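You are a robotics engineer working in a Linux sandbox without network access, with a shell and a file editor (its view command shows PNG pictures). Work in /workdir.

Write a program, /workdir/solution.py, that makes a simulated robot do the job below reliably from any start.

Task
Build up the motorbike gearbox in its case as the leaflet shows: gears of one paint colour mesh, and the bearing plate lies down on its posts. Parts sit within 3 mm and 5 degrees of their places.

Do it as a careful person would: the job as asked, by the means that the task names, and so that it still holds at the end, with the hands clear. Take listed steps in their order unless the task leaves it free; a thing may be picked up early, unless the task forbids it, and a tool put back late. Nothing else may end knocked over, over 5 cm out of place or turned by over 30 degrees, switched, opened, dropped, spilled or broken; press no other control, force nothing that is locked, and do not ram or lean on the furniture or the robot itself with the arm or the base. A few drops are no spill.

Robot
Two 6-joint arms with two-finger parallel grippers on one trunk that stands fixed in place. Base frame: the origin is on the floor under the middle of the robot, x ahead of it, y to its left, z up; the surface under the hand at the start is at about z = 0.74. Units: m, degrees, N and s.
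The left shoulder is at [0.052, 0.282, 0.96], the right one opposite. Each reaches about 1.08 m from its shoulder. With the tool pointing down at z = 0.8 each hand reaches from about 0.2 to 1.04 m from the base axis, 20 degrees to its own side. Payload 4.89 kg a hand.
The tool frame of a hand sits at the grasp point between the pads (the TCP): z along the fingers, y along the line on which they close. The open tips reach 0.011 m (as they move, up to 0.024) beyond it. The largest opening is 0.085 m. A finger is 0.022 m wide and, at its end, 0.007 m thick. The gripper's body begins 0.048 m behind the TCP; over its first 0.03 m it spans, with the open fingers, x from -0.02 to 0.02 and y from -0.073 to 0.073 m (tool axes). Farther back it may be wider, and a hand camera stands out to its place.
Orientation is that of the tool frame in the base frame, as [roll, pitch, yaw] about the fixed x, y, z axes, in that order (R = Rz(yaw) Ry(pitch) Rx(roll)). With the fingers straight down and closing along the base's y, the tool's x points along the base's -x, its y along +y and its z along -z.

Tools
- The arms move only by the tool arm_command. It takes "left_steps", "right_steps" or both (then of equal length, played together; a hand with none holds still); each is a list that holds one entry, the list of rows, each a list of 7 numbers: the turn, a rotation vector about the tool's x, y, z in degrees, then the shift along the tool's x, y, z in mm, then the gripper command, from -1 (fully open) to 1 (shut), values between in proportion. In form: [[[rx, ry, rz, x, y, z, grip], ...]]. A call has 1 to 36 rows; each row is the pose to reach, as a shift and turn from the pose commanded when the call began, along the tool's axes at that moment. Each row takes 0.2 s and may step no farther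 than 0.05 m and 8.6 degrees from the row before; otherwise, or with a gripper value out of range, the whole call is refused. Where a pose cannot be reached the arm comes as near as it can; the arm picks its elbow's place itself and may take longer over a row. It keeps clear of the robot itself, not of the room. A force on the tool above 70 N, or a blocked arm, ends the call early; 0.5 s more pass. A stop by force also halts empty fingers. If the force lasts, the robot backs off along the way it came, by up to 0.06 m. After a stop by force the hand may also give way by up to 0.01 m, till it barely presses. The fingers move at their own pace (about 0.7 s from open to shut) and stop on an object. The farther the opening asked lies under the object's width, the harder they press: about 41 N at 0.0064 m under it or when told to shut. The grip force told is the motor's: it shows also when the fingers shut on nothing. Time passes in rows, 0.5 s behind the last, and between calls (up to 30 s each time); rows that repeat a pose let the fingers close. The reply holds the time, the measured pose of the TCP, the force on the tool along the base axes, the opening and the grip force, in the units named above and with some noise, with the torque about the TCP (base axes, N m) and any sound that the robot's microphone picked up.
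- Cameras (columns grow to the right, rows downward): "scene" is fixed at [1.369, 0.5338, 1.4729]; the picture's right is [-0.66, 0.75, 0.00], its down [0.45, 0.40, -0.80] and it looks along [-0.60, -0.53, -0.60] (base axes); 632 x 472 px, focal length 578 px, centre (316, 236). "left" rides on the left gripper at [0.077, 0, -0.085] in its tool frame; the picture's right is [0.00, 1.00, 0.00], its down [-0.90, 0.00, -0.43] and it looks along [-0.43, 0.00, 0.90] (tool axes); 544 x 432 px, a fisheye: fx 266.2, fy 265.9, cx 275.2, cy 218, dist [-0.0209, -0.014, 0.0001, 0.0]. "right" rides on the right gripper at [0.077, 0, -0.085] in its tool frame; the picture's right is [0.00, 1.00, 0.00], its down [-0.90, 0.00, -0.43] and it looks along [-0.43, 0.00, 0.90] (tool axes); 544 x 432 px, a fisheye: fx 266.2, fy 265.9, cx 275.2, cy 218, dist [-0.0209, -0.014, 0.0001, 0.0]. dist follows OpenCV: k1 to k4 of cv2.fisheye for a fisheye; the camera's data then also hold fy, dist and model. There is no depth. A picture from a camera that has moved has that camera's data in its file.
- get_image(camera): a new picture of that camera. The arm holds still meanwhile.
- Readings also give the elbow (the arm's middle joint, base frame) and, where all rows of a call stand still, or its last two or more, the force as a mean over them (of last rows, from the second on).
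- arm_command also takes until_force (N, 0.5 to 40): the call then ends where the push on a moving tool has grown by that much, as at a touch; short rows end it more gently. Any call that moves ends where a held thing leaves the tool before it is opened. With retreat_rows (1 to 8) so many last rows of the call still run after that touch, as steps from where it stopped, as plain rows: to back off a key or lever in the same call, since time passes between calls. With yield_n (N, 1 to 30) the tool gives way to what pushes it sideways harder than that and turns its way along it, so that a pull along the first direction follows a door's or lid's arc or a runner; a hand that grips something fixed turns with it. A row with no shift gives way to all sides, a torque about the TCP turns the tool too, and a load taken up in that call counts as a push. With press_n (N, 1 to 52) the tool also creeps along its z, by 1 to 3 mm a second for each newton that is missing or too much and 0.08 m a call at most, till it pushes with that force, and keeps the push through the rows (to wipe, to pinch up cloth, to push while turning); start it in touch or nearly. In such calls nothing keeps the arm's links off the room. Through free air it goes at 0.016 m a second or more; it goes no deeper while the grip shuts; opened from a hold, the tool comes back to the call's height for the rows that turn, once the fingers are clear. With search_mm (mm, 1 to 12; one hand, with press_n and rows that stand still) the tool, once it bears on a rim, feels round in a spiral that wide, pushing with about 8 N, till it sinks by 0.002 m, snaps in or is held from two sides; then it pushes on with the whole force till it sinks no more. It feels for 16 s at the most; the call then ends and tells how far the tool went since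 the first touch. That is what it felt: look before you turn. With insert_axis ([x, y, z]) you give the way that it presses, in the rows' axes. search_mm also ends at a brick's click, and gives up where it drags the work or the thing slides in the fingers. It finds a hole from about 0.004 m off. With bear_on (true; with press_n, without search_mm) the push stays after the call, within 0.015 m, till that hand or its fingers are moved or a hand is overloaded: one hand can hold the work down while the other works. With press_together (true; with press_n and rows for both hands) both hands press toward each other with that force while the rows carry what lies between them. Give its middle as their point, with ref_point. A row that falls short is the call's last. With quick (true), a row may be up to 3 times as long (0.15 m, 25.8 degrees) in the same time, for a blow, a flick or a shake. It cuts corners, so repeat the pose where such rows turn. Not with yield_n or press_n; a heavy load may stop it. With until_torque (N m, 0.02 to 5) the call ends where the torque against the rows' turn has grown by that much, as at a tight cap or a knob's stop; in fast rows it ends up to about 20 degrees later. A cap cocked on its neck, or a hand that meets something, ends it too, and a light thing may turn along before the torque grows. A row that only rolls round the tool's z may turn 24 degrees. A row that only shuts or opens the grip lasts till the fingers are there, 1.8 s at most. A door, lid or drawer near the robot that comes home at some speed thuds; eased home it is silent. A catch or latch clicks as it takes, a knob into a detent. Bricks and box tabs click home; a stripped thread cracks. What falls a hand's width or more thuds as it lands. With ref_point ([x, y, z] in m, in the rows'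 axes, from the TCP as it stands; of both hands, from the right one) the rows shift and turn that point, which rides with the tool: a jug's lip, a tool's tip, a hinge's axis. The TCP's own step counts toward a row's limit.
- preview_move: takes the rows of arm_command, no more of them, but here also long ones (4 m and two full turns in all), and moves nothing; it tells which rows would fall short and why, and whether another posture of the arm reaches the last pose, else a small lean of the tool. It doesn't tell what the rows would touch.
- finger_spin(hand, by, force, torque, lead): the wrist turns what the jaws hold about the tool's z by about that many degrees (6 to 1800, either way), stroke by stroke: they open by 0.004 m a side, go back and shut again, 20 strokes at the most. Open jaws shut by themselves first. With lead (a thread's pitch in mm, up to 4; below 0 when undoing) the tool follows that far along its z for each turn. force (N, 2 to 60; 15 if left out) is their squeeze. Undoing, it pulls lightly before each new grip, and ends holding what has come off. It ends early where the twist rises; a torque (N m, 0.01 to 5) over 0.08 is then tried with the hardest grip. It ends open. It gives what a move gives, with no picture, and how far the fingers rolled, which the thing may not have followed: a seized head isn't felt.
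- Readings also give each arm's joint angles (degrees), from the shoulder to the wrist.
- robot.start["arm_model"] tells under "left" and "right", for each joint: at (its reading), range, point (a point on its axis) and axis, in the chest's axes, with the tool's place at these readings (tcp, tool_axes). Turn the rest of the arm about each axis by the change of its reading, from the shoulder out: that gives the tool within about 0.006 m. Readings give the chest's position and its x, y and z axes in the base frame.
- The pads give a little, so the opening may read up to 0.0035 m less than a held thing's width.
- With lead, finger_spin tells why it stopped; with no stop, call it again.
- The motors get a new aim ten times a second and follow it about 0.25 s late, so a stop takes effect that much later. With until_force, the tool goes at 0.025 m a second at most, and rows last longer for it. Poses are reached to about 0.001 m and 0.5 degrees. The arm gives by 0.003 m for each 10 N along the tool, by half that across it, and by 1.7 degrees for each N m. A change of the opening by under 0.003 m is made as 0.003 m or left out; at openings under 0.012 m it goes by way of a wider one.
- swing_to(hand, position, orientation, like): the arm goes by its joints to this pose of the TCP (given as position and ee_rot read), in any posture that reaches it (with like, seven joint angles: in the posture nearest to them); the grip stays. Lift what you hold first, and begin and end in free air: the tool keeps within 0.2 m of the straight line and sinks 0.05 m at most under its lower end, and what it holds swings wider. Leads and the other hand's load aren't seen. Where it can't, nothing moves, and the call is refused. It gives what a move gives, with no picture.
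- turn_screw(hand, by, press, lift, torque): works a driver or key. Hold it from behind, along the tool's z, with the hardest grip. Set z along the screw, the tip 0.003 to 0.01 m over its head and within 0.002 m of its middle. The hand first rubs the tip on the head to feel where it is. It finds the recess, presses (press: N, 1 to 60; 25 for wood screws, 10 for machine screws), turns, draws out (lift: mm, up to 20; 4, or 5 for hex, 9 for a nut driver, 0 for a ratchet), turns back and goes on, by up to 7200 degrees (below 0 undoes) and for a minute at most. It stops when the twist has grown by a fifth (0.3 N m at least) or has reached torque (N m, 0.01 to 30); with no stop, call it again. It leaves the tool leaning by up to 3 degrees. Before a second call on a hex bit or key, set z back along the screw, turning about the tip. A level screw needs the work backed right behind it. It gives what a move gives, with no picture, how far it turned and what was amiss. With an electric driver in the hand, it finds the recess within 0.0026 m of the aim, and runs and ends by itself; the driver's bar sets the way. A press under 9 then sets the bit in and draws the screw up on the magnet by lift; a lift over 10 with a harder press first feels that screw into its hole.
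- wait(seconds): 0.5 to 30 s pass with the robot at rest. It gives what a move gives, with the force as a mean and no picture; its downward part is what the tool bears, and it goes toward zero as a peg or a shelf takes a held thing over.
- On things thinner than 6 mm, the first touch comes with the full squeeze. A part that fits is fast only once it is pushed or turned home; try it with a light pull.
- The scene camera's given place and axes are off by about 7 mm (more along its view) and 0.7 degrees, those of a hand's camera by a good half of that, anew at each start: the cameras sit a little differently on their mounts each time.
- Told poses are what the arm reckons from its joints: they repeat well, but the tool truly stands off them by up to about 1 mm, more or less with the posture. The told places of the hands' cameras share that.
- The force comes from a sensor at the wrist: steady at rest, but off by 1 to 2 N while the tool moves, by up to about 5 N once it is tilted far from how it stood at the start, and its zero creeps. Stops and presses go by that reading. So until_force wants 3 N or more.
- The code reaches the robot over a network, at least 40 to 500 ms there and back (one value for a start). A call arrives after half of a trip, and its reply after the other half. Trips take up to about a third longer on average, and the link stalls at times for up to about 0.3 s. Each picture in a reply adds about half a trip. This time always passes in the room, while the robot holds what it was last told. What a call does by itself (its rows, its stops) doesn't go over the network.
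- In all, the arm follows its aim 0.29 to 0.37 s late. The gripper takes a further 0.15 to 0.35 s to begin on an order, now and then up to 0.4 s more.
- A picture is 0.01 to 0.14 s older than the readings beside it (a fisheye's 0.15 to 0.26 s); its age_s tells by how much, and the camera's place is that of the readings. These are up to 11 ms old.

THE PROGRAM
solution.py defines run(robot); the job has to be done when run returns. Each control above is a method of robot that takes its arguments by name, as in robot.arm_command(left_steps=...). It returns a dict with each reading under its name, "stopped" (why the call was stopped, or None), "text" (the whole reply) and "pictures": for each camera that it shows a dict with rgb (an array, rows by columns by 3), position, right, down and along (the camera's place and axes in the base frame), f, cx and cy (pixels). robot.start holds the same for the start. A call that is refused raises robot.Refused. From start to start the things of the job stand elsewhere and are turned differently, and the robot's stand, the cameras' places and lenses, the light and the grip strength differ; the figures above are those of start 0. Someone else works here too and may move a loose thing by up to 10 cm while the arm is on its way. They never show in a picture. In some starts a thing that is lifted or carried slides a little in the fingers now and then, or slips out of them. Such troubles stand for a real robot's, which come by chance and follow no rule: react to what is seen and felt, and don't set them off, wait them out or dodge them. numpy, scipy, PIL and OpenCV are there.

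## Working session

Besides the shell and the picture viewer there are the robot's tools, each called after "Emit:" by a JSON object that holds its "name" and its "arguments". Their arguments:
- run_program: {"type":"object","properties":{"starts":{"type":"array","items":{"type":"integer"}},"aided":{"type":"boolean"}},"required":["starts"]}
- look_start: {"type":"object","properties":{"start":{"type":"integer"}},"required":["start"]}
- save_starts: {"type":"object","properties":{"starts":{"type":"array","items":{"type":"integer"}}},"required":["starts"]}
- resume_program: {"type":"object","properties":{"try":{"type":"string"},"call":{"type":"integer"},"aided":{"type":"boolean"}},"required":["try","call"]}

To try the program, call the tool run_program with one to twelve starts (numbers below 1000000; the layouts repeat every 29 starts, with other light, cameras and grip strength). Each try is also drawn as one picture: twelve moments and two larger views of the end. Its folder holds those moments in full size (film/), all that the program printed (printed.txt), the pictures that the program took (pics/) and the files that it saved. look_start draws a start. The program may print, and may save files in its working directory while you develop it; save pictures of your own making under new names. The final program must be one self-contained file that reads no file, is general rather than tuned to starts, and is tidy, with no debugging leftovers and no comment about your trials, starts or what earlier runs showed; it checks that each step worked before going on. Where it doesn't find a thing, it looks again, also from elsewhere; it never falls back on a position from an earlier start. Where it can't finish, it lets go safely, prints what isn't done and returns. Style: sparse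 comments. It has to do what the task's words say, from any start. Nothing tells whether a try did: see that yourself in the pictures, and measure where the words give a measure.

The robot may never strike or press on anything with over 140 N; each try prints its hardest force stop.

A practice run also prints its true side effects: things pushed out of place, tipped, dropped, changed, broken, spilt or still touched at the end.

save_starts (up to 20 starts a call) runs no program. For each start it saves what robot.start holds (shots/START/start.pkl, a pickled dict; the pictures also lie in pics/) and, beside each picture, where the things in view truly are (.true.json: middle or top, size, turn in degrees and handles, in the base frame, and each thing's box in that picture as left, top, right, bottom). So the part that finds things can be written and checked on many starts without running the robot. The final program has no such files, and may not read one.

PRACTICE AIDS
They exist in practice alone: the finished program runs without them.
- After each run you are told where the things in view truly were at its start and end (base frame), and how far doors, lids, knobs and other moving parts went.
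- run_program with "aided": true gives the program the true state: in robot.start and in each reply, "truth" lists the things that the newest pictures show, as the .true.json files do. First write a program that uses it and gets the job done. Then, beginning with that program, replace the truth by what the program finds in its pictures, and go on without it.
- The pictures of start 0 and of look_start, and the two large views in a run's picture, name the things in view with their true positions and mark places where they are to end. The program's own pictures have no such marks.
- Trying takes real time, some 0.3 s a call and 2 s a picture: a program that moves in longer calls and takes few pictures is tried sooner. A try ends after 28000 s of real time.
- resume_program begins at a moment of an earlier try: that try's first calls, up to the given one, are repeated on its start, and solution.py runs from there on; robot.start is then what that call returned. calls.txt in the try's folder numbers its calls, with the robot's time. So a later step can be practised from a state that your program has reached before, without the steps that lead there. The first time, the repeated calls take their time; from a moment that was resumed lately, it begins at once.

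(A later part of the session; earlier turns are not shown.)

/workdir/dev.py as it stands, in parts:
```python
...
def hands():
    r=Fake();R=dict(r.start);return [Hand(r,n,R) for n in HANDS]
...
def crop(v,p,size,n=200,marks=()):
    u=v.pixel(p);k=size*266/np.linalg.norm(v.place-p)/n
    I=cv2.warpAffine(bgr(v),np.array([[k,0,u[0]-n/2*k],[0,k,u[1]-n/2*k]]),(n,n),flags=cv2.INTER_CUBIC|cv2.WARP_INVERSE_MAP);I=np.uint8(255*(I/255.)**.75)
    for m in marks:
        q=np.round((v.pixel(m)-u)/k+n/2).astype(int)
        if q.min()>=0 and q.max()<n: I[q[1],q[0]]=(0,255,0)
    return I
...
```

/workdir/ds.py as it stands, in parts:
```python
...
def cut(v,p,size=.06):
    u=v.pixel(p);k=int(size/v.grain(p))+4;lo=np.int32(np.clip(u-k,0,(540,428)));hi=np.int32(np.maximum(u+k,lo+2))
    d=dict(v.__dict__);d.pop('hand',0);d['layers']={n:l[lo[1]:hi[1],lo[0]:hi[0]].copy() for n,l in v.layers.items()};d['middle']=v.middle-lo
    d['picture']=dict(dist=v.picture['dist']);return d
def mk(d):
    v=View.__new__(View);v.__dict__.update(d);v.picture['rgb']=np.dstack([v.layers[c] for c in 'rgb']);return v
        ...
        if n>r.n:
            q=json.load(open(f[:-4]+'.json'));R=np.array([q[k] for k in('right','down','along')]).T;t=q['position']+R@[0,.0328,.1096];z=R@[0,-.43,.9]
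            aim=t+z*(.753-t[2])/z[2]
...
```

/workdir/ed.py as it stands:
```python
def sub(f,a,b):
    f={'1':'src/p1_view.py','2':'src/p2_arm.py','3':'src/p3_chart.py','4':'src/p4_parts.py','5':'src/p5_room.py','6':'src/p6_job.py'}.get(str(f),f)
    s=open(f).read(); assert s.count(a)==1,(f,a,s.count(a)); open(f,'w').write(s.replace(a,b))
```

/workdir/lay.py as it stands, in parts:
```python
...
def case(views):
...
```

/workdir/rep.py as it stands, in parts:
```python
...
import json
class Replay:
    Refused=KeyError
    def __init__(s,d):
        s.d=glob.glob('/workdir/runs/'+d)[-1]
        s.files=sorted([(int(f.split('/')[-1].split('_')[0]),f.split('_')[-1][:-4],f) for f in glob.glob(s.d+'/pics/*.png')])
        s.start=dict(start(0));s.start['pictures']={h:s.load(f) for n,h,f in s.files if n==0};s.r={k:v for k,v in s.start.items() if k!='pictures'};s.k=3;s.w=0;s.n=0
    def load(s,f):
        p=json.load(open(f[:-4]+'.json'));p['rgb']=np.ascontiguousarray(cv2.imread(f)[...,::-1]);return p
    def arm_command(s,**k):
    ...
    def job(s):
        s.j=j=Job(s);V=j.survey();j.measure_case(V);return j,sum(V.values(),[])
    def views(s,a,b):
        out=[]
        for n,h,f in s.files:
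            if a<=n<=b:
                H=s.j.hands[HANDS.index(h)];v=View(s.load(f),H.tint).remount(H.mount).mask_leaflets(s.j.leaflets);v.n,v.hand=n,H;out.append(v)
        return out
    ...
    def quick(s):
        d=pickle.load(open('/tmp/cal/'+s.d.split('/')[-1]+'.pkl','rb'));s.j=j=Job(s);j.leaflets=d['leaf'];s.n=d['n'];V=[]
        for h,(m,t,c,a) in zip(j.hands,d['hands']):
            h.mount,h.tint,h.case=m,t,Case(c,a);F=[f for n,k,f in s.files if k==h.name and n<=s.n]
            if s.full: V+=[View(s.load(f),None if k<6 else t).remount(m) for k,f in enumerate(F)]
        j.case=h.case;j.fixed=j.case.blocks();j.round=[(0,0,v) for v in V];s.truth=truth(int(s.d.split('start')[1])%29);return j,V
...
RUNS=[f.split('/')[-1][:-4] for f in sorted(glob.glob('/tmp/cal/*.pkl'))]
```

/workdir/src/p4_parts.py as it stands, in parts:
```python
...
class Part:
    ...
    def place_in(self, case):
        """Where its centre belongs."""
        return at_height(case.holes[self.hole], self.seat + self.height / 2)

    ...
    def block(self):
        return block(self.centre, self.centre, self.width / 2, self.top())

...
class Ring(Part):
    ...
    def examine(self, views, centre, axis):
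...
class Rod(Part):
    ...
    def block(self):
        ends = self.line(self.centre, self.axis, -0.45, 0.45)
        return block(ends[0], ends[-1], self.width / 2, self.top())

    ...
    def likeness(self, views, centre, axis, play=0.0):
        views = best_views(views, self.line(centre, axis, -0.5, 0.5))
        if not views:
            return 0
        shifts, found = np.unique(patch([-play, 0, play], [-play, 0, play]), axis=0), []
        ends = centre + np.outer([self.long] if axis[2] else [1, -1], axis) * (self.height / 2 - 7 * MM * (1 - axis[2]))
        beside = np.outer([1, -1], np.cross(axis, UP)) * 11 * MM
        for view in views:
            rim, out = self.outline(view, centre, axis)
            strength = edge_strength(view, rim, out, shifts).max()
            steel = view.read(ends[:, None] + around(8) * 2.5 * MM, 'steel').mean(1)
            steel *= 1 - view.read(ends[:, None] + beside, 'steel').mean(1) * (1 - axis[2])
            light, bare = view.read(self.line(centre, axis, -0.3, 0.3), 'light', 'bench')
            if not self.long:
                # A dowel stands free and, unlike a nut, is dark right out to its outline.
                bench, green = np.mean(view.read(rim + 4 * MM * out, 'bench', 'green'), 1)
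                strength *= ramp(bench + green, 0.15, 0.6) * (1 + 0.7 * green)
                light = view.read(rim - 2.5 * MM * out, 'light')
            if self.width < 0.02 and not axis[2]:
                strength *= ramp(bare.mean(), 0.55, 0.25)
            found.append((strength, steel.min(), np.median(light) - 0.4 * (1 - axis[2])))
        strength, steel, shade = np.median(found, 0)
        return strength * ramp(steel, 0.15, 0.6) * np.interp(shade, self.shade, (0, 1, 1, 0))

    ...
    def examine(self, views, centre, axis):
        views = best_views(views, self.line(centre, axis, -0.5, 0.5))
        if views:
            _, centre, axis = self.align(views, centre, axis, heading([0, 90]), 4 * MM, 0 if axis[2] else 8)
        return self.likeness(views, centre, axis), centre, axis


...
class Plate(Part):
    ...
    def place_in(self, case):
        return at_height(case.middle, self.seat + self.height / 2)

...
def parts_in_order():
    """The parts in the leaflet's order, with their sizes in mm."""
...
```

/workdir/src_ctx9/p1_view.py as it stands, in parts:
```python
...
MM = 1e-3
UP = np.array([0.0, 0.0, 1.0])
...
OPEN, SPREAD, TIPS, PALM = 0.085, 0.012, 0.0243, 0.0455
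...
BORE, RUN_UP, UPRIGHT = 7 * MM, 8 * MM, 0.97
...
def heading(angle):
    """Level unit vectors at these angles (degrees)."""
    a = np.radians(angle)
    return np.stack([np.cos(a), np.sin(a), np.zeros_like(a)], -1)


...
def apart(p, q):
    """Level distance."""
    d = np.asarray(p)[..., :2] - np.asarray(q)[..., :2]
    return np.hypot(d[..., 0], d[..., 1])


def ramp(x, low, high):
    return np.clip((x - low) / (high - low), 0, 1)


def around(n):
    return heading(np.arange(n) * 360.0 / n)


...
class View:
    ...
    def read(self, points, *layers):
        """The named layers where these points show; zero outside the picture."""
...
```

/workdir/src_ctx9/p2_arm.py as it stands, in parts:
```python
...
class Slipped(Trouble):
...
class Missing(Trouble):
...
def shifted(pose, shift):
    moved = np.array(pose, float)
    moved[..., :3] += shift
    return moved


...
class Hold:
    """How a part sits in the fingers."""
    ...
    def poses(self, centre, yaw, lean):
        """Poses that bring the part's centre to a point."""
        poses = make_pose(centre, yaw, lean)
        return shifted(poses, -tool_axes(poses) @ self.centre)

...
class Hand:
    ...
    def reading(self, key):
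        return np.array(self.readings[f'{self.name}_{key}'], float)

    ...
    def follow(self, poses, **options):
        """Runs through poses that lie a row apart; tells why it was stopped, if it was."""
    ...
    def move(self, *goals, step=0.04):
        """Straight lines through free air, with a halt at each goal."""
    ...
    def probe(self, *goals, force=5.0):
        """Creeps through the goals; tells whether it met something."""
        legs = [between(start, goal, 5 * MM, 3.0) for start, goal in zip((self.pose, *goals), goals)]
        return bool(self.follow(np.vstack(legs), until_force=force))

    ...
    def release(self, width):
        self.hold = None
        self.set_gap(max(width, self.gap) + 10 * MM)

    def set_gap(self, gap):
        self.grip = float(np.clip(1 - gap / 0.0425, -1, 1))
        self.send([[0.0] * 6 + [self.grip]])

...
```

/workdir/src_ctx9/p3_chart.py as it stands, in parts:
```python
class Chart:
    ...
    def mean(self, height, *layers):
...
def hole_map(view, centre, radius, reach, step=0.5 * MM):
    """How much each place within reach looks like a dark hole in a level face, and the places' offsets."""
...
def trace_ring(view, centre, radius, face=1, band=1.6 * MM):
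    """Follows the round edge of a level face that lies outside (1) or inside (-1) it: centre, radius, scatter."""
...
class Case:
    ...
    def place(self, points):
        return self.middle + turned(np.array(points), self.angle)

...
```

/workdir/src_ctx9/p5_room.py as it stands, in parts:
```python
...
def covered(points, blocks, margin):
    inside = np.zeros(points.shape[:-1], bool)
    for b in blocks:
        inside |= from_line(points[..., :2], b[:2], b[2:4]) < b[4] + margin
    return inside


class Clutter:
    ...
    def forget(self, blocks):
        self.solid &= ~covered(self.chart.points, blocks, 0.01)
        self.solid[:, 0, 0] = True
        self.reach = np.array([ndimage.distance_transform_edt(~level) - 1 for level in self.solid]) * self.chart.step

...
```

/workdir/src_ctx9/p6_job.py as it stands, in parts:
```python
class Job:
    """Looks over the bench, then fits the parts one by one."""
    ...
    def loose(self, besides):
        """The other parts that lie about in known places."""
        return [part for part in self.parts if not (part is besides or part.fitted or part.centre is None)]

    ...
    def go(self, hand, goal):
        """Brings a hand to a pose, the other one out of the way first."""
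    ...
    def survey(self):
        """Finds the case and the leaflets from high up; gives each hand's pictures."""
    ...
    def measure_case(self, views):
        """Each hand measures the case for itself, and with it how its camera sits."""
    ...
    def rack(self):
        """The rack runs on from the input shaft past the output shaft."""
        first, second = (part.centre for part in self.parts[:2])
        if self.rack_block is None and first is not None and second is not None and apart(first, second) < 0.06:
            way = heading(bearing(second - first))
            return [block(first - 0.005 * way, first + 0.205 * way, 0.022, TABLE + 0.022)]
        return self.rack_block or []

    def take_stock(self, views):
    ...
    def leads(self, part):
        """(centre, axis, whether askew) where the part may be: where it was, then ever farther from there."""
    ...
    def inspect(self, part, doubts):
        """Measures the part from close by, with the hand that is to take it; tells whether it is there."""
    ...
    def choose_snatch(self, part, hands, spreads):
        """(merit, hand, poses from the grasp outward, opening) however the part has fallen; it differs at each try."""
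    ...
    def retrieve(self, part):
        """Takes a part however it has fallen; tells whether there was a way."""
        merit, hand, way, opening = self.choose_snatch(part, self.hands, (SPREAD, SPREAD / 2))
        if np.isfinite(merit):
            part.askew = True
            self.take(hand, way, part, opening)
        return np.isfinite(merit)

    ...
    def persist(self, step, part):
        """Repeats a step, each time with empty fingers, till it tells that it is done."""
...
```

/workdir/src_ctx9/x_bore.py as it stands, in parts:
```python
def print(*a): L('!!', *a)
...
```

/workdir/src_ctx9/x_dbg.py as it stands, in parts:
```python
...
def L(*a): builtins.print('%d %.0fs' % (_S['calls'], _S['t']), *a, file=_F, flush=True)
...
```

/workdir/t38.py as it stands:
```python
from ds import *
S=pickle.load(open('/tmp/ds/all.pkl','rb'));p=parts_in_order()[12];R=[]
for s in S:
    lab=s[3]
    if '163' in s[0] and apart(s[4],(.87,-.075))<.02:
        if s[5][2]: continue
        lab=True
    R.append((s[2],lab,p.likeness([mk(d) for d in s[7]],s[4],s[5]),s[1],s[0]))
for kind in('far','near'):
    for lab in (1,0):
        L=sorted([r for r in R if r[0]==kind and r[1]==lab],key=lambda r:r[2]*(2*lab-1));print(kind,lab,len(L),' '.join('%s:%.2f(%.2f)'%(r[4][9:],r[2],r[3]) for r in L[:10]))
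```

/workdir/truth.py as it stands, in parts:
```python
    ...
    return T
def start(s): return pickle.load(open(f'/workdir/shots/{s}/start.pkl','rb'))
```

View /workdir/v/a.png

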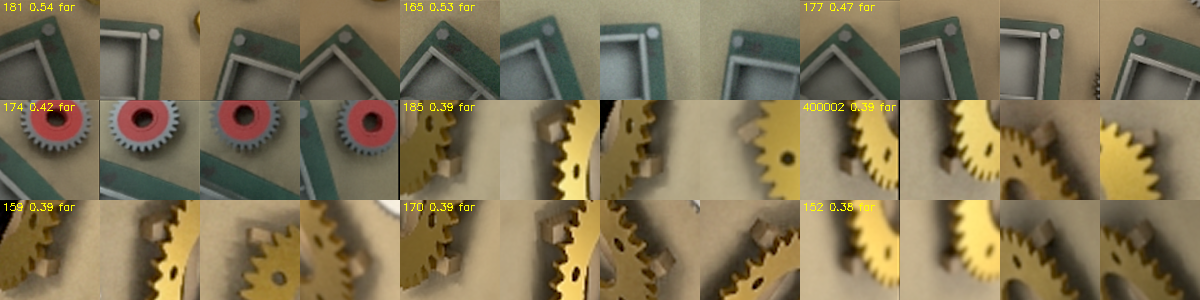

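```bash
cd /workdir && cp src/p4_parts.py /tmp/p4.py; for e in "[0.5]" "[0.7]" "[0.6,-0.6]" "[0.7,-0.7]"; do sed "s/np.outer(\[self.long\] if/np.outer($e if/" /tmp/p4.py > src/p4_parts.py; echo $e; python t38.py | cut -c1-170; done; cp /tmp/p4.py src/p4_parts.py
```

```text
[0.5]
far 1 70 179:0.59(0.59) 999983:0.59(0.59) 400002:0.61(0.61) 157:0.62(0.62) 179:0.62(0.62) 164:0.64(0.64) 400002:0.65(0.65) 400002:0.68(0.68) 179:0.69(0.69) 165:0.71(0.71)
far 0 292 174:0.42(0.42) 185:0.39(0.19) 165:0.39(0.16) 400002:0.39(0.00) 159:0.39(0.30) 170:0.39(0.20) 152:0.38(0.05) 123456:0.37(0.17) 169:0.37(0.15) 156:0.36(0.25)
near 1 62 179:0.61(0.61) 400002:0.68(0.68) 999983:0.68(0.68) 152:0.74(0.74) 166:0.74(0.74) 165:0.74(0.74) 154:0.75(0.75) 152:0.76(0.76) 183:0.77(0.77) 183:0.77(0.77)
near 0 2 654321:0.00(0.48) 654321:0.00(0.50)
[0.7]
far 1 70 179:0.59(0.59) 999983:0.59(0.59) 400002:0.61(0.61) 157:0.62(0.62) 179:0.62(0.62) 164:0.64(0.64) 400002:0.65(0.65) 400002:0.68(0.68) 179:0.69(0.69) 168:0.71(0.50)
far 0 292 174:0.42(0.42) 185:0.39(0.19) 159:0.39(0.30) 170:0.39(0.20) 152:0.38(0.05) 400002:0.37(0.00) 123456:0.37(0.17) 169:0.37(0.15) 156:0.36(0.25) 999983:0.35(0.16)
near 1 62 179:0.61(0.61) 400002:0.68(0.68) 999983:0.68(0.68) 152:0.74(0.74) 166:0.74(0.74) 165:0.74(0.74) 154:0.75(0.75) 152:0.76(0.76) 183:0.77(0.77) 183:0.77(0.77)
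near 0 2 654321:0.00(0.48) 654321:0.00(0.50)
[0.6,-0.6]
far 1 70 179:0.59(0.59) 999983:0.59(0.59) 400002:0.61(0.61) 157:0.62(0.62) 179:0.62(0.62) 164:0.64(0.64) 400002:0.65(0.65) 400002:0.68(0.68) 179:0.69(0.69) 165:0.71(0.71)
far 0 292 174:0.42(0.42) 185:0.39(0.19) 400002:0.39(0.00) 152:0.38(0.05) 165:0.36(0.16) 999983:0.35(0.16) 155:0.35(0.22) 163:0.35(0.18) 175:0.35(0.45) 167:0.34(0.27)
near 1 62 161:0.50(0.78) 179:0.61(0.61) 164:0.64(0.77) 400002:0.68(0.68) 999983:0.68(0.68) 152:0.74(0.74) 166:0.74(0.74) 165:0.74(0.74) 154:0.75(0.75) 152:0.76(0.76)
near 0 2 654321:0.00(0.48) 654321:0.00(0.50)
[0.7,-0.7]
far 1 70 179:0.59(0.59) 999983:0.59(0.59) 400002:0.61(0.61) 157:0.62(0.62) 179:0.62(0.62) 164:0.64(0.64) 400002:0.65(0.65) 400002:0.68(0.68) 179:0.69(0.69) 168:0.71(0.50)
far 0 292 174:0.42(0.42) 152:0.38(0.05) 400002:0.37(0.00) 999983:0.35(0.16) 175:0.35(0.45) 157:0.34(0.25) 173:0.33(0.20) 177:0.33(0.33) 174:0.32(0.30) 165:0.32(0.16)
near 1 62 161:0.46(0.78) 179:0.61(0.61) 400002:0.68(0.68) 999983:0.68(0.68) 152:0.74(0.74) 166:0.74(0.74) 165:0.74(0.74) 154:0.75(0.75) 152:0.76(0.76) 164:0.76(0.77)
near 0 2 654321:0.00(0.48) 654321:0.00(0.50)
```

```bash
cd /workdir && PYTHONPATH=. python - <<'E'
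from ed import sub
sub(4,"""        ends = centre + np.outer([self.long] if axis[2] else [1, -1], axis) * (self.height / 2 - 7 * MM * (1 - axis[2]))
""","""        ways, inset = ([1], 0 if self.long else 4 * MM) if axis[2] else ([1, -1], 7 * MM)
        ends = centre + np.outer(ways, axis) * (self.height / 2 - inset)
""")
E
cat > ds2.py <<'E'
from ds import *
S=[]
for name in RUNS:
    r=Replay(name);r.full=False;j,V=r.quick();D=[np.array(t['centre']) for t in r.truth if 'collar' in t['name']];p=j.parts[10]
    for n,h,f in r.files:
        if n>r.n:
            q=json.load(open(f[:-4]+'.json'));R=np.array([q[k] for k in('right','down','along')]).T;t=q['position']+R@[0,.0328,.1096];z=R@[0,-.43,.9]
            aim=t+z*(.745-t[2])/z[2]
            for d in D+[np.array([.833,.047,.745])]*('77777' in name):
                if apart(aim,d)<.012 and t[2]<.86:
                    v=r.views(n,n)[0];l,c,a=p.examine([v],aim,UP);S.append((name,n,any(d is e for e in D),l,c,cut(v,c,.04)))
pickle.dump(S,open('/tmp/ds/collar.pkl','wb'))
E
python ds2.py; cat > t39.py <<'E'
from ds import *
S=pickle.load(open('/tmp/ds/collar.pkl','rb'));p=parts_in_order()[10];print(len(S))
def feat(s):
    v=mk(s[5]);top=s[4]+.005*UP
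    ring=v.read(top+around(36)[:,None]*np.arange(8,11.1,.5)[:,None]*MM,'yellow').mean(1)
    out=v.read(top+around(36)[:,None]*np.arange(14,16.1,.5)[:,None]*MM,'yellow').mean(1)
    m,o=hole_map(v,top,BORE,2*MM)
    return np.array([ring.mean(),ndimage.uniform_filter1d(ring,7,mode='wrap').min(),out.mean(),m.max(),*np.array(trace_ring(v,top,BORE)[1:])/MM])
F=np.array([feat(s) for s in S]);lab=np.array([s[2] and s[3]>.3 for s in S]);print(np.percentile(F[lab],[0,3,10,50,90,97,100],axis=0))
T=[]
for k in list(np.where([not s[2] for s in S])[0])+list(np.argsort(F[:,1]+9*~lab)):
    s=S[k]
    if len(T)<16:
        t=crop(mk(s[5]),s[4],.06,150,marks=s[4]+.005*UP+around(24)*.012);cv2.putText(t,'%s %d %.2f'%(s[0][9:],s[1],s[3]),(2,10),0,.35,(0,255,255));T.append(t);print(s[0][9:],s[1],round(s[3],2),F[k])
cv2.imwrite('v/a.png',np.vstack([np.hstack(T[:8]),np.hstack(T[8:])]))
E
rm v/a.png; python t39.py
```

```text
104
[[0.905 0.752 0.    0.539 6.433 0.053]
 [0.935 0.823 0.    0.558 6.654 0.078]
 [0.951 0.856 0.034 0.637 6.809 0.107]
 [0.995 0.982 0.123 0.798 7.35  0.151]
 [1.    0.999 0.172 0.939 8.023 0.259]
 [1.    1.    0.187 0.961 8.196 0.353]
 [1.    1.    0.199 0.974 8.316 0.404]]
77777 371 0.84 [0.997 0.99  0.083 0.818 6.871 0.19 ]
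77777 389 0.93 [0.738 0.21  0.101 0.343 7.368 0.363]
77777 398 0.97 [0.658 0.055 0.074 0.255 7.274 0.571]
77777 401 0.93 [0.741 0.22  0.081 0.351 7.498 0.337]
77777 513 0.72 [0.504 0.002 0.029 0.357 6.083 0.55 ]
77777 522 0.99 [0.826 0.578 0.105 0.    6.654 0.398]
77777 524 0.03 [0.403 0.    0.039 0.163 6.888 0.212]
158 335 1.0 [0.905 0.752 0.149 0.711 7.749 0.161]
165 398 1.0 [0.929 0.781 0.166 0.621 8.316 0.122]
166 380 1.0 [0.944 0.815 0.149 0.673 8.179 0.165]
186 424 0.99 [0.92  0.825 0.183 0.74  7.522 0.253]
184 382 0.99 [0.937 0.834 0.17  0.636 7.581 0.361]
163 520 1.0 [0.946 0.836 0.16  0.813 8.023 0.146]
152 395 0.84 [0.943 0.837 0.007 0.701 7.074 0.157]
155 373 1.0 [0.954 0.837 0.158 0.711 7.907 0.168]
166 402 0.99 [0.947 0.856 0.199 0.539 8.268 0.153]
```

View /workdir/v/a.png

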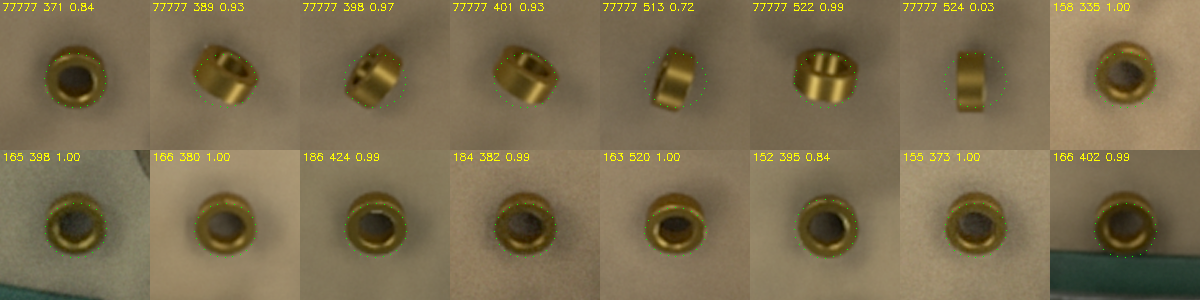

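```bash
cd /workdir && PYTHONPATH=. python - <<'E'
from ed import sub
sub(4,"""    def by_bore(self, views, top):
""","""    def inspect(self, views):
        \"\"\"A collar that stands on its rim shows no whole face round its bore.\"\"\"
        likeness, centre, axis = super().inspect(views)
        if views and not self.teeth:
            top = centre + self.height / 2 * UP
            bores = [hole_map(v, top, BORE, 2 * MM)[0].max() for v in views]
            faces = [np.percentile(v.read(top + around(36) * 9.5 * MM, self.paint), 10) for v in views]
            likeness *= ramp(np.add(bores, faces).max(), 0.75, 1.15)
        return likeness, centre, axis

    def by_bore(self, views, top):
""")
sub(4,"self.sure = self.askew = self.let_go","self.sure = self.handled = self.askew = self.let_go")
sub(2,"""        self.grip, self.hold = -1.0, None
""","""        self.grip, self.hold, self.knocked = -1.0, None, False
""")
sub(2,"""            part = self.hold.part
            part.last_seen = self.position
            self.release(self.hold.gap)
            raise Slipped(f'the {part.name} slipped out of the fingers')
""","""            raise Slipped(f'the {self.give_up().name} slipped out of the fingers')
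""")
sub(2,"""    def send(self, rows, **options):
""","""    def give_up(self):
        \"\"\"Opens the fingers and notes where the part left them; gives that part.\"\"\"
        part = self.hold.part
        part.last_seen = self.position
        self.release(self.hold.gap)
        return part

    def send(self, rows, **options):
""")
sub(2,"""        \"\"\"Straight lines through free air, with a halt at each goal.\"\"\"
""","""        \"\"\"Straight lines through free air, with a halt at each goal; after a knock it feels its way.\"\"\"
""")
sub(2,"""        stopped = self.follow(poses[:-1])
""","""        stopped = self.follow(poses[:-1], **({'until_force': 20.0} if self.knocked else {}))
        if stopped and self.knocked and self.hold:
            self.give_up()
        self.knocked = bool(stopped)
""")
sub(6,"""            if likeness > 0.25:
                yield centre, axis, True
""","""            if likeness > (0.25 if part.handled else 0.5):
                yield centre, axis, True
""")
sub(6,"""    def find(self, part):
        doubted, expected = [], part.centre
        for centre, axis, askew in self.leads(part):
            doubts = part.doubts(centre) + sum(apart(centre, place) < 0.01 for place in doubted)
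            part.centre, part.axis, part.askew = centre, axis, askew
            if doubts < 8 if askew else doubts < 2 and self.inspect(part, doubts):
                break
            doubted.append(centre)
            part.centre = None
        else:
            raise Missing(f'the {part.name} was not found')
        for other in self.loose(part):
            if not askew and covered(other.centre, [part.block()], 0):
                other.centre, other.last_seen, other.sure = None, expected, False
        part.hints, part.sure = [], True
        self.clutter.forget([part.block()] * (not askew) + self.rack())
""","""    def follow_leads(self, part):
        \"\"\"Tells whether one of them led to the part.\"\"\"
        doubted = []
        for centre, axis, askew in self.leads(part):
            doubts = part.doubts(centre) + sum(apart(centre, place) < 0.01 for place in doubted)
            part.centre, part.axis, part.askew = centre, axis, askew
            if doubts < 8 if askew else doubts < 2 and self.inspect(part, doubts):
                return True
            doubted.append(centre)
            part.centre = None
        return False

    def find(self, part):
        \"\"\"Seeks a part, if need be a second time and without what was thought to be known of it.\"\"\"
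        expected = part.centre
        if not self.follow_leads(part):
            part.misleads, part.sure, part.askew = [], part.handled, False
            if not self.follow_leads(part):
                raise Missing(f'the {part.name} was not found')
        for other in self.loose(part):
            if not part.askew and covered(other.centre, [part.block()], 0):
                other.centre, other.last_seen, other.sure = None, expected, False
        part.sure = True
        self.clutter.forget([part.block()] * (not part.askew) + self.rack())
""")
sub(6,"""            if not (part.askew and hand.probe(out[0], force=25)):
                part.misleads.pop()
                return hand.move(*out, step=0.015)
""","""            part.hints, part.handled = [], True
            if not (part.askew and hand.probe(*out, force=25)):
                part.misleads.pop()
                return hand.move(*out[part.askew:], step=0.015)
""")
E
cat > t40.py <<'E'
from ds import *
S=pickle.load(open('/tmp/ds/collar.pkl','rb'));p=parts_in_order()[10];R=[]
for s in S:
    p.centre=s[4];v=mk(s[5]);l,c,a=p.inspect([v]);top=c+.005*UP
    R.append((round(float(hole_map(v,top,BORE,2*MM)[0].max()+np.percentile(v.read(top+around(36)*.0095,'yellow'),10)),2),round(float(l),2),s[0][9:],s[1]))
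print(sorted(R)[:14])
E
python t40.py; python t38.py | cut -c1-120; grep -n "askew" src/p6_job.py | cut -c1-130
```

```text
[(0.08, 0.0, '77777', 524), (0.12, 0.0, '164', 160), (0.2, 0.0, '164', 444), (0.2, 0.0, '186', 393), (0.32, 0.0, '77777', 522), (0.33, 0.0, '77777', 398), (0.35, 0.0, '77777', 389), (0.35, 0.0, '77777', 401), (0.38, 0.0, '77777', 513), (1.54, 0.99, '166', 402), (1.55, 0.99, '5009', 378), (1.55, 0.99, '999983', 405), (1.56, 0.99, '176', 358), (1.61, 0.99, '153', 333)]
far 1 70 179:0.59(0.59) 999983:0.59(0.59) 400002:0.61(0.61) 157:0.62(0.62) 179:0.62(0.62) 164:0.64(0.64) 400002:0.65(0.6
far 0 292 174:0.42(0.42) 185:0.39(0.19) 159:0.39(0.30) 170:0.39(0.20) 152:0.38(0.05) 400002:0.38(0.00) 123456:0.37(0.17)
near 1 62 179:0.61(0.61) 400002:0.68(0.68) 999983:0.68(0.68) 152:0.74(0.74) 166:0.74(0.74) 165:0.74(0.74) 154:0.75(0.75)
near 0 2 654321:0.00(0.48) 654321:0.00(0.50)
191:        """(centre, axis, whether askew) where the part may be: where it was, then ever farther from there."""
194:            if not part.askew:
197:        if not part.askew:
217:        for centre, axis, askew in self.leads(part):
219:            part.centre, part.axis, part.askew = centre, axis, askew
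220:            if doubts < 8 if askew else doubts < 2 and self.inspect(part, doubts):
230:            part.misleads, part.sure, part.askew = [], part.handled, False
234:            if not part.askew and covered(other.centre, [part.block()], 0):
237:        self.clutter.forget([part.block()] * (not part.askew) + self.rack())
246:        if np.linalg.norm(pose[:3] - grasp[:3]) > (7 if part.askew else 2.5) * MM:
251:        if hand.gap > 2.5 * MM if part.askew else -2.5 * MM < hand.gap - part.width < 1.2 * MM:
254:            if not (part.askew and hand.probe(*out, force=25)):
256:                return hand.move(*out[part.askew:], step=0.015)
277:            part.askew = True
324:        part.centre, part.axis = part.rested(*hold.placed(pose)) if part.askew else hold.placed(pose)
325:        part.askew = False
337:        for lean, groups in [(np.clip(hold.resting_lean, -45, 45), 4), (hold.pose[4], 12)] if part.askew else ways:
345:                        if self.put(hand, pose, 0.035 if part.long or part.askew else 9 * MM):
451:        grasps = {(hand, rod): self.choose_grasp(rod, [hand]) for rod in rods for hand in self.hands if not rod.askew}
492:        if part.askew:
507:        return part.centre is not None and not part.askew and bool(self.choose_grasp(part, self.hands, 12, later=True))
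524:            seated = self.can_seat(self.hand, self.hand.hold) if part.centre is None and not part.askew else None
```

```bash
cd /workdir && PYTHONPATH=. python - <<'E'
from ed import sub
sub(6,"""            part.hints, part.handled = [], True
            if not (part.askew and hand.probe(*out, force=25)):
                part.misleads.pop()
                return hand.move(*out[part.askew:], step=0.015)
""","""            if not (part.askew and hand.probe(*out, force=25)):
                part.hints, part.misleads, part.handled = [], part.misleads[:-1], True
                if not part.askew:
                    hand.move(*out, step=0.015)
                return
""")
import pickle
S=pickle.load(open('/tmp/ds/collar.pkl','rb'));print([(s[0],s[1],round(float(s[3]),2)) for s in S if s[3]<.5])
E
cat src/x_drop3.py src/x_dbg.py; sed -n 371,392p runs/046_start77777/calls.txt | tr '\n' ';'
```

```text
[('042_start164', 160, 0.0), ('042_start164', 444, 0.0), ('044_start173', 330, 0.44), ('044_start177', 408, 0.18), ('045_start186', 393, 0.0), ('046_start77777', 342, 0.15), ('046_start77777', 524, 0.03)]

_CAP = 1500
def print(*a): L('!!', *a)
def _tr(name, near):
    T = [t for t in _S['truth'] or [] if ' '.join(_N.get(w, w) for w in t['name'].split()) == name]
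    return min(T, key=lambda t: np.linalg.norm(t['centre'] - near))
def _build(s):
    views = s.survey(); s.measure_case(views); s.take_stock(sum(views.values(), []))
    for k in (DRUM, 1, 0): s.find(s.parts[k])
    s.rack_block, s.racked = s.rack(), [shaft.block() for shaft in s.parts[:2]]
    r = np.random.default_rng(int(s.case.middle[0] * 1e7) + int(_t.time()))
    n = r.choice([1, 3, 3, 5])
    for p in s.parts[:n]: s.persist(s.fit, p)
    P = [p for p in s.parts[n:15] if s.in_reach(p)]; r.shuffle(P)
    P.sort(key=lambda p: (p.name == 'selector drum', p.width > .04, p.tight))
    for p in P:
        if _S['calls'] > 1050: break
        try:
            s.find(p); s.pick_up(p); h = s.hand
            if not h.hold: continue
            seated = s.can_seat(h, h.hold) if h.hold.part is p else None
            if seated is None: s.set_down(h); continue
            at = s.case.place((r.uniform(-.085, .09), r.choice([-1, 1]) * r.uniform(.026, .034), 0))
            s.go(h, shifted(seated, (SHAFT_TOP + .015 - p.seat) * UP + (at - p.place_in(s.case)) * (1, 1, 0)))
            D = shifted(np.tile(h.pose, (20, 1)), -np.arange(20)[:, None] * .005 * UP)
            good = np.logical_and.accumulate(s.room().clearance(h, D, p.width + .012, h.hold.balls) > .002)
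            if good.sum() > 1: h.move(D[good][-1])
        except Trouble as t:
            L('!! harness', t)
            if s.hand.hold: s.set_down(s.hand)
            continue
        L('DROP', p.name, s.case.local(at) * 1e3)
        h.release(p.width); p.last_seen = h.position; ok = 'NO'
        for k in range(8):
            try:
                if s.hand.hold: s.set_down(s.hand)
                if s.bring_in_reach(p): ok = 'OK'; break
            except Missing: ok = 'MISSING'; break
            except Trouble as t: L('!!', t)
        t = _tr(p.name, at if p.centre is None else p.centre); L('RESULT', ok, k, p.name, s.case.local(np.array(t['centre'])) * 1e3, t['tilt'])
        if s.hand.hold: s.set_down(s.hand)
        if ok != 'OK': p.centre = p.misleads[-1] if p.misleads else at
Job.build = _build
_leads = Job.leads
def _short(s, part):
    old = s.search; s.search = lambda p, spots: old(p, spots if len(spots) < 10 else [])
    try: yield from _leads(s, part)
    finally: del s.search
Job.leads = _short
_wrap(Job, 'drag', lambda s, r, p: L('  dragged', s.case.local(p.centre) * 1e3, s.case.local(s.hand.position) * 1e3))


# ---- debug tail ----
import pickle, time as _t, builtins
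np.set_printoptions(precision=1, suppress=True, linewidth=220, legacy='1.25')
_CAP = 1100
_F = open('dbg.txt', 'w'); _A = open('all.txt', 'w'); _S = dict(calls=0, t=0, truth=None, log=[], job=None, t0=_t.time())
def L(*a): builtins.print('%d %.0fs' % (_S['calls'], _S['t']), *a, file=_F, flush=True)
def print(*a): builtins.print('#%d' % _S['calls'], *a); L('!!', *a)
_N = {'first': 'white', 'second': 'yellow', 'third': 'red', 'fourth': 'blue'}
def _true(name, near):
    T = [t for t in _S['truth'] or [] if ' '.join(_N.get(w, w) for w in t['name'].split()) == name]
    if not T: return '-'
    t = min(T, key=lambda t: np.linalg.norm(t['centre'] - near)); return 'true%s tilt %s yaw %s' % ((t['centre'] - near) * 1e3, t['tilt'], t['yaw'])
def _p(p): return np.r_[p[:3] * 1e3, p[3:]]
class _R:
    def __init__(s, r): s.r, s.start, s.Refused = r, r.start, r.Refused
    def __getattr__(s, n):
        def f(**k):
            if _S['calls'] > _CAP: raise SystemExit('call cap')
            r = getattr(s.r, n)(**k); _S['calls'] += 1; _S['t'] = r.get('time_s', _S['t'])
            if n == 'get_image':
                _S['truth'] = (r.get('truth') or []) + [t for t in _S['truth'] or [] if t['name'] not in [u['name'] for u in r.get('truth') or []]]; p = dict(r['pictures'][k['camera']]); p['rgb'] = cv2.imencode('.png', p['rgb'])[1]
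                _S['log'].append((_S['calls'], k['camera'], p, r.get('truth')))
            elif 'press_n' in k or (r['stopped'] and 'as was asked' not in r['stopped']):
                h = 'left' if 'left_steps' in k else 'right'
                L('   ', {a: b for a, b in k.items() if 'steps' not in a}, np.array(r[h + '_position']) * 1e3, r[h + '_contact_force'], r[h + '_finger_gap'], (r['stopped'] or '')[:170], *[l[:200] for l in r['text'].split('\n') if l.startswith(('heard', 'search'))])
            if n == 'arm_command':
                h = 'left' if 'left_steps' in k else 'right'; w = k[h + '_steps'][0]
                builtins.print(_S['calls'], h[0], len(w), np.array(w[-1]), *[f'{a}={b}' for a, b in k.items() if 'steps' not in a], '->', np.array(r[h + '_position']) * 1e3, r[h + '_ee_rot'], r[h + '_contact_force'], r[h + '_finger_gap'], (r['stopped'] or '')[:110], *[l[:150] for l in r['text'].split('\n') if l.startswith(('heard', 'search', 'sound'))], file=_A, flush=True)
            return r
        return f
def _wrap(cls, name, after):
    f = cls.__dict__[name]
    def g(s, *a, **k):
        r = f(s, *a, **k); after(s, r, *a); return r
    setattr(cls, name, g)
for _c in (Part, Ring, Rod, Plate):
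    if 'inspect' in _c.__dict__: _wrap(_c, 'inspect', lambda s, r, *a: L('inspect', s.name, '%.2f' % r[0], r[1] * 1e3, r[2].round(2).tolist(), _true(s.name, r[1])))
    if 'slide' in _c.__dict__: _wrap(_c, 'slide', lambda s, r, v, c, *a: L('  slide', np.asarray(r) * 1e3 if r is not None else r, _true(s.name, c)))
_wrap(Job, 'take', lambda s, r, h, w, p, o: L('  took', h.name, _p(w[0]), 'gap %.1f' % (h.gap * 1e3), 'hold', h.hold.centre * 1e3))
_wrap(Change, 'fit', lambda s, r, p, c: L('  fit', p.name, '%.2f' % r[0], r[1] * 1e3, r[2].round(2).tolist(), _true(p.name, r[1])))
_wrap(Job, 'lower', lambda s, r, h, p, q: L('  lowered', _p(h.pose - q)))
_wrap(Job, 'press_home', lambda s, r, *a: L('  felt %.1f' % (r * 1e3)))
_wrap(Job, 'set_down', lambda s, r, h, *a: L('  set down', _p(h.pose)))
_wrap(Job, 'take_stock', lambda s, r, *a: L('stock; missing:', [p.name for p in s.parts if p.centre is None], s.case.middle * 1e3, '%.1f' % s.case.angle))
_wrap(Job, '__init__', lambda s, r, *a: _S.update(job=s))
_run = run
def run(robot):
    try: _run(_R(robot))
    finally:
        j = _S['job']; L('end; real %.0f s, cpu %.0f' % (_t.time() - _S['t0'], _t.process_time()))
        pickle.dump(dict(pics=_S['log'], start=robot.start, mount={h.name: h.mount for h in j.hands}, tint={h.name: h.tint for h in j.hands},
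                         cases={h.name: h.case and (h.case.middle, h.case.angle) for h in j.hands}, leaf=j.leaflets), open('log.pkl', 'wb'))
371 736.4 s arm_command;372 736.5 s get_image;373 739.1 s arm_command;374 739.2 s get_image;375 741.4 s arm_command;376 741.5 s get_image;377 746.7 s arm_command;378 747.7 s arm_command;379 747.7 s get_image;380 750.6 s arm_command;381 750.6 s get_image;382 754.5 s arm_command;383 754.5 s get_image;384 757.0 s arm_command;385 757.0 s get_image;386 759.5 s arm_command;387 759.5 s get_image;388 762.0 s arm_command;389 762.0 s get_image;390 767.3 s arm_command;391 768.4 s arm_command;392 771.2 s arm_command;
```

```bash
cd /workdir && cat > src/x_res.py <<'E'

import glob, json
_DIR, _DONE, _HAND = '046_start77777', 10, 'right'
def start(s): return pickle.load(open(f'/workdir/shots/{s}/start.pkl', 'rb'))
exec('class Replay' + open('/workdir/rep.py').read().split('class Replay')[1].split('RUNS=')[0])
def _build(s):
    r = Replay(_DIR); j, V = r.job(); j.take_stock(V); _S['job'] = s
    for k in ('case', 'clutter', 'leaflets', 'fixed', 'parts'): setattr(s, k, getattr(j, k))
    for a, b in zip(s.hands, j.hands): a.mount, a.tint, a.case = b.mount, b.tint, b.case
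    s.round = [(s.hands[j.hands.index(h)], p, v) for h, p, v in j.round]
    s.rack_block, s.racked = s.rack(), [shaft.block() for shaft in s.parts[:2]]
    s.hand = max(s.hands, key=lambda h: apart(h.position, h.rest))
    for p in s.parts[:_DONE]: p.fitted, p.centre, p.axis = True, p.place_in(s.case), UP
    p = s.parts[_DONE]; p.sure = p.handled = True; p.hints = []; p.centre, p.last_seen = None, s.hand.position
    for p in s.parts[_DONE:]: s.persist(s.fit, p)
Job.build = _build
E
sh mk.sh "src/x_dbg.py src/x_res.py"; ls runs/046_start77777/pics | grep -E "^(37|38)" | grep png | tr '\n' ' '
```

```text
371_left.png 383_left.png 385_left.png 387_left.png 389_left.png 
```

Emit:
{"name": "resume_program", "arguments": {"try": "046_start77777", "call": 389, "aided": true}}

```text
start 77777: the program ran to its end; ended at 1470 s after 348 calls; force stops 0; side effects: none; picture: runs/047_start77777/film.png
truly, at the start (base frame, m): input shaft middle [0.638, 0.163, 0.795], turned 82.0 degrees; output shaft middle [0.693, 0.155, 0.795], turned 82.0 degrees; selector drum middle [0.835, -0.07, 0.755], turned 86.0 degrees; first input gear middle [0.938, -0.177, 0.746], turned -42.0 degrees; first output gear middle [0.861, -0.179, 0.746], turned 5.0 degrees; second input gear middle [0.775, -0.342, 0.746], turned -111.0 degrees; second output gear middle [0.597, -0.099, 0.746], turned 40.0 degrees; third input gear middle [0.601, -0.003, 0.746], turned 171.0 degrees; third output gear middle [0.705, -0.217, 0.746], turned 71.0 degrees; fourth input gear middle [0.597, -0.213, 0.746], turned 99.0 degrees; fourth output gear middle [0.778, -0.254, 0.746], turned 152.0 degrees; thrust collar middle [0.663, -0.33, 0.745], turned 50.0 degrees;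 case dowel middle [0.914, -0.116, 0.753], turned 178.0 degrees; thrust collar middle [0.997, 0.069, 0.745], turned -56.0 degrees; case dowel middle [0.571, 0.088, 0.753], turned 142.0 degrees; bearing plate middle [0.843, 0.297, 0.745], turned 143.0 degrees
truly, at the end (base frame, m): input shaft middle [0.713, -0.053, 0.801], turned -10.0 degrees; output shaft middle [0.716, -0.012, 0.801], turned 79.0 degrees; selector drum middle [0.71, -0.099, 0.801], turned 142.0 degrees; first input gear middle [0.713, -0.053, 0.783], turned 29.0 degrees; first output gear middle [0.716, -0.012, 0.783], turned 2.0 degrees; second input gear middle [0.713, -0.053, 0.794], turned -114.0 degrees; second output gear middle [0.715, -0.012, 0.795], turned -13.0 degrees; third input gear middle [0.713, -0.053, 0.806], turned -152.0 degrees; third output gear middle [0.716, -0.012, 0.806], turned 69.0 degrees; fourth input gear middle [0.713, -0.053, 0.818], turned 98.0 degrees; fourth output gear middle [0.716, -0.012, 0.818], turned -134.0 degrees; case dowel middle [0.718, 0.037, 0.837], turned -126.0 degrees; bearing plate middle [0.714, -0.047, 0.841], turned 87.0 degrees; hub leaflet middle [0.39, -0.614, 0.873], turned 87.0 degrees; blue mailer front wall middle [0.393, 0.608, 0.741], turned to 0.0 degrees (shut 90.0, open 0.0); blue mailer middle [0.478, 0.602, 0.741], turned -93.0 degrees
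truly, parts that move: blue mailer front wall turns from 90 (shut) to 0 (open) degrees: 0 at the start, 0 to 0 on the way, 0 at the end
#60 Trying again: the fingers did not get the thrust collar.
#177 Trying again: the case dowel slipped out of the fingers.
#348 The gearbox is built up.
```

```bash
cd /workdir && head -40 runs/047_start77777/dbg.txt | cut -c1-170; sed -n '/slipped/,+22p' runs/047_start77777/dbg.txt | cut -c1-150
```

```text
0 0s stock; missing: [] [713.4 -47.  740. ] 86.5
8 805s inspect thrust collar 0.99 [833.1  44.9 745. ] [0.0, 0.0, 1.0] true[-0.1 -4.9  6. ] tilt 90 yaw -20.0
8 805s inspect thrust collar 0.00 [833.1  44.9 745. ] [0.0, 0.0, 1.0] true[-0.1 -4.9  6. ] tilt 90 yaw -20.0
54 888s inspect thrust collar 0.99 [835.8  36.8 745. ] [0.0, 0.0, 1.0] true[-2.8  3.2  6. ] tilt 90 yaw -20.0
54 888s inspect thrust collar 0.35 [835.8  36.8 745. ] [0.0, 0.0, 1.0] true[-2.8  3.2  6. ] tilt 90 yaw -20.0
60 898s !! Trying again: the fingers did not get the thrust collar.
65 907s inspect thrust collar 0.93 [836.   33.6 745. ] [0.0, 0.0, 1.0] true[-3.   2.4  6. ] tilt 90 yaw 0.0
65 907s inspect thrust collar 0.21 [836.   33.6 745. ] [0.0, 0.0, 1.0] true[-3.   2.4  6. ] tilt 90 yaw 0.0
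111 985s   fit thrust collar 0.91 [834.2  36.8 751.4] [-0.02, 1.0, 0.01] true[-1.2 -0.8 -0.4] tilt 90 yaw 0.0
111 985s   fit thrust collar 0.00 [750.9 -27.3 757. ] [-0.0, -0.03, 1.0] true[82.1 63.3 -6. ] tilt 90 yaw 0.0
111 985s   fit thrust collar 0.00 [739.6  22.1 764. ] [0.1, 0.78, 0.61] true[ 93.4  13.9 -13. ] tilt 90 yaw 0.0
118 1017s   took left [834.2  36.8 765.9  90.9   0. ] gap 23.7 hold [ 0.1  0.  14.1]
123 1031s   set down [ 847.6   67.2  782.5 -120.    45.1]
128 1041s inspect thrust collar 0.84 [835.   50.4 745. ] [0.0, 0.0, 1.0] true[-0.   0.6  0. ] tilt 180 yaw -135.0
128 1041s inspect thrust collar 0.84 [835.   50.4 745. ] [0.0, 0.0, 1.0] true[-0.   0.6  0. ] tilt 180 yaw -135.0
133 1050s   took left [ 835.    50.4  767.4 -120.     0. ] gap 23.9 hold [ 0.2 -0.  22. ]
136 1059s   slide [0. 0. 0.] true[-0.3 -0.2  0.1] tilt 180 yaw 72.0
138 1062s   lowered [ 0.6  0.  -0.3  0.2  0.1]
144 1072s   felt -0.7
147 1080s inspect thrust collar 0.99 [ 662.7 -329.4  745. ] [0.0, 0.0, 1.0] true[ 0.3 -0.6 -0. ] tilt 0 yaw 50.0
147 1080s inspect thrust collar 0.99 [ 662.7 -329.4  745. ] [0.0, 0.0, 1.0] true[ 0.3 -0.6 -0. ] tilt 0 yaw 50.0
152 1090s   took right [ 662.7 -329.4  767.4   90.     0. ] gap 23.1 hold [-0.1  0.  22.8]
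154 1093s   slide [0. 0. 0.] true[ 0.1 -1.9  0.1] tilt 0 yaw 48.0
159 1100s   lowered [ 0.1 -0.1 -0.2 -0.  -0.1]
165 1110s   felt -0.2
170 1119s inspect case dowel 0.83 [571.8  87.6 753. ] [0.0, 0.0, 1.0] true[-0.8  0.4 -0. ] tilt 0 yaw 142.0
175 1128s   took right [571.8  87.6 780.2  90.    0. ] gap 9.9 hold [ 0.1  0.  26.9]
176 1130s     {} [650.7 -38.1 868.7] [0.1, 0.1, 0.5] 0.0 stopped in row 5 (right hand): the held thing left the tool; the commanded pose is now the measured one
177 1132s !! Trying again: the case dowel slipped out of the fingers.
189 1158s inspect case dowel 0.79 [629.   33.4 745. ] [-1.0, -0.03, 0.0] true[-1.  -0.4  0. ] tilt 90 yaw 91.0
194 1167s   took right [622.   33.2 765.7   1.9   0. ] gap 9.9 hold [-6.8 -0.  20.6]
198 1176s   set down [591.6 -23.6 795.9  75.   -0.1]
204 1190s inspect case dowel 0.80 [594.4 -17.5 745. ] [0.25, 0.97, 0.0] true[-1.4  0.5  0. ] tilt 90 yaw 165.0
209 1201s   took left [599.5   2.4 764.4  75.6 -55. ] gap 9.9 hold [-3.9  0.  28.1]
214 1211s   set down [583.2 -22.7 798.7  75.3  35. ]
219 1220s inspect case dowel 0.79 [592.6  13.6 753. ] [0.0, 0.0, 1.0] true[-0.6  0.4  0. ] tilt 0 yaw -136.0
224 1230s   took left [592.6  13.6 780.2  80.    0. ] gap 9.9 hold [-0.2  0.  26.9]
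226 1232s   slide [0. 0. 0.] true[-0.5 -0.5 -0.8] tilt 1 yaw -128.0
229 1240s     {'press_n': 40, 'search_mm': 4} [ 709.2 -131.   860.6] [-4.6, 1.8, 5.8] 0.0099 stopped in row 12 (left hand): it sank and bears again, or is held from two s
230 1241s   lowered [ 0.   0.1 -3.3  0.1  0.4]
177 1132s !! Trying again: the case dowel slipped out of the fingers.
189 1158s inspect case dowel 0.79 [629.   33.4 745. ] [-1.0, -0.03, 0.0] true[-1.  -0.4  0. ] tilt 90 yaw 91.0
194 1167s   took right [622.   33.2 765.7   1.9   0. ] gap 9.9 hold [-6.8 -0.  20.6]
198 1176s   set down [591.6 -23.6 795.9  75.   -0.1]
204 1190s inspect case dowel 0.80 [594.4 -17.5 745. ] [0.25, 0.97, 0.0] true[-1.4  0.5  0. ] tilt 90 yaw 165.0
209 1201s   took left [599.5   2.4 764.4  75.6 -55. ] gap 9.9 hold [-3.9  0.  28.1]
214 1211s   set down [583.2 -22.7 798.7  75.3  35. ]
219 1220s inspect case dowel 0.79 [592.6  13.6 753. ] [0.0, 0.0, 1.0] true[-0.6  0.4  0. ] tilt 0 yaw -136.0
224 1230s   took left [592.6  13.6 780.2  80.    0. ] gap 9.9 hold [-0.2  0.  26.9]
226 1232s   slide [0. 0. 0.] true[-0.5 -0.5 -0.8] tilt 1 yaw -128.0
229 1240s     {'press_n': 40, 'search_mm': 4} [ 709.2 -131.   860.6] [-4.6, 1.8, 5.8] 0.0099 stopped in row 12 (left hand): it sank and bears again, o
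230 1241s   lowered [ 0.   0.1 -3.3  0.1  0.4]
236 1252s     {'press_n': 50} [ 708.7 -131.1  873.7] [-10.2, 8.1, 48.4] 0.0 
239 1255s   felt -0.6
245 1270s inspect case dowel 0.82 [ 914.3 -116.4  753. ] [0.0, 0.0, 1.0] true[-0.3  0.4 -0. ] tilt 0 yaw 178.0
250 1280s   took right [ 908.  -117.5  780.3   10.     5. ] gap 9.6 hold [-3.3  0.  27.8]
256 1291s   set down [ 706.5 -201.4  810.6   30.1    5. ]
262 1303s inspect case dowel 0.83 [ 713.2 -196.8  753. ] [0.0, 0.0, 1.0] true[-0.2 -0.2  0. ] tilt 0 yaw -162.0
267 1312s   took right [ 713.2 -196.8  780.2   50.     0. ] gap 9.9 hold [ 0.  -0.  26.9]
269 1316s   slide [0. 0. 0.] true[-0.5  0.3 -0.3] tilt 1 yaw -126.0
272 1328s     {'press_n': 40, 'search_mm': 4} [718.1  36.2 860.5] [-3.8, -2.2, 4.0] 0.0096 stopped in row 12 (right hand): it sank and bears again, or
273 1329s   lowered [-0.5 -0.6 -3.3 -0.   1. ]
279 1339s     {'press_n': 50} [718.9  37.8 874. ] [-7.1, -2.8, 49.4] 0.0 
```

```bash
cd /workdir && PYTHONPATH=. python - <<'E'
from ed import sub
sub(4,"likeness *= ramp(np.add(bores, faces).max(), 0.75, 1.15)","likeness *= ramp(np.mean(bores) + np.mean(faces), 0.85, 1.25)")
E
cat > src/x_wall.py <<'E'

def _build(s):
    views = s.survey(); s.measure_case(views); s.take_stock(sum(views.values(), []))
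    p = s.parts[13]; place = p.centre
    for y in (.049, -.049):
        p.centre, p.axis, p.askew = s.case.place((0.015, y, 0.02)), heading(s.case.angle), True
        try: L('retrieve', s.retrieve(p))
        except Trouble as t: L('!!', t, s.hand.hold, s.hand.reading('contact_force'))
    p.centre = s.case.place((0.015, .049, 0.02))
    merit, h, way, opening = s.choose_snatch(p, s.hands, (SPREAD,))
    h.set_gap(opening); s.go(h, way[2]); h.probe(way[1], way[0]); h.set_gap(0)
    h.hold, h.knocked = Hold(p, h.pose, h.gap), True; p.centre = None
    for k in range(3):
        try: s.go(h, shifted(h.pose, .08 * UP)); L('went', h.knocked, h.hold)
        except Trouble as t: L('!!', t, h.hold, h.reading('contact_force'))
Job.build = _build
E
sh mk.sh "src/x_dbg.py src/x_wall.py"
```

```text
(no output)
```

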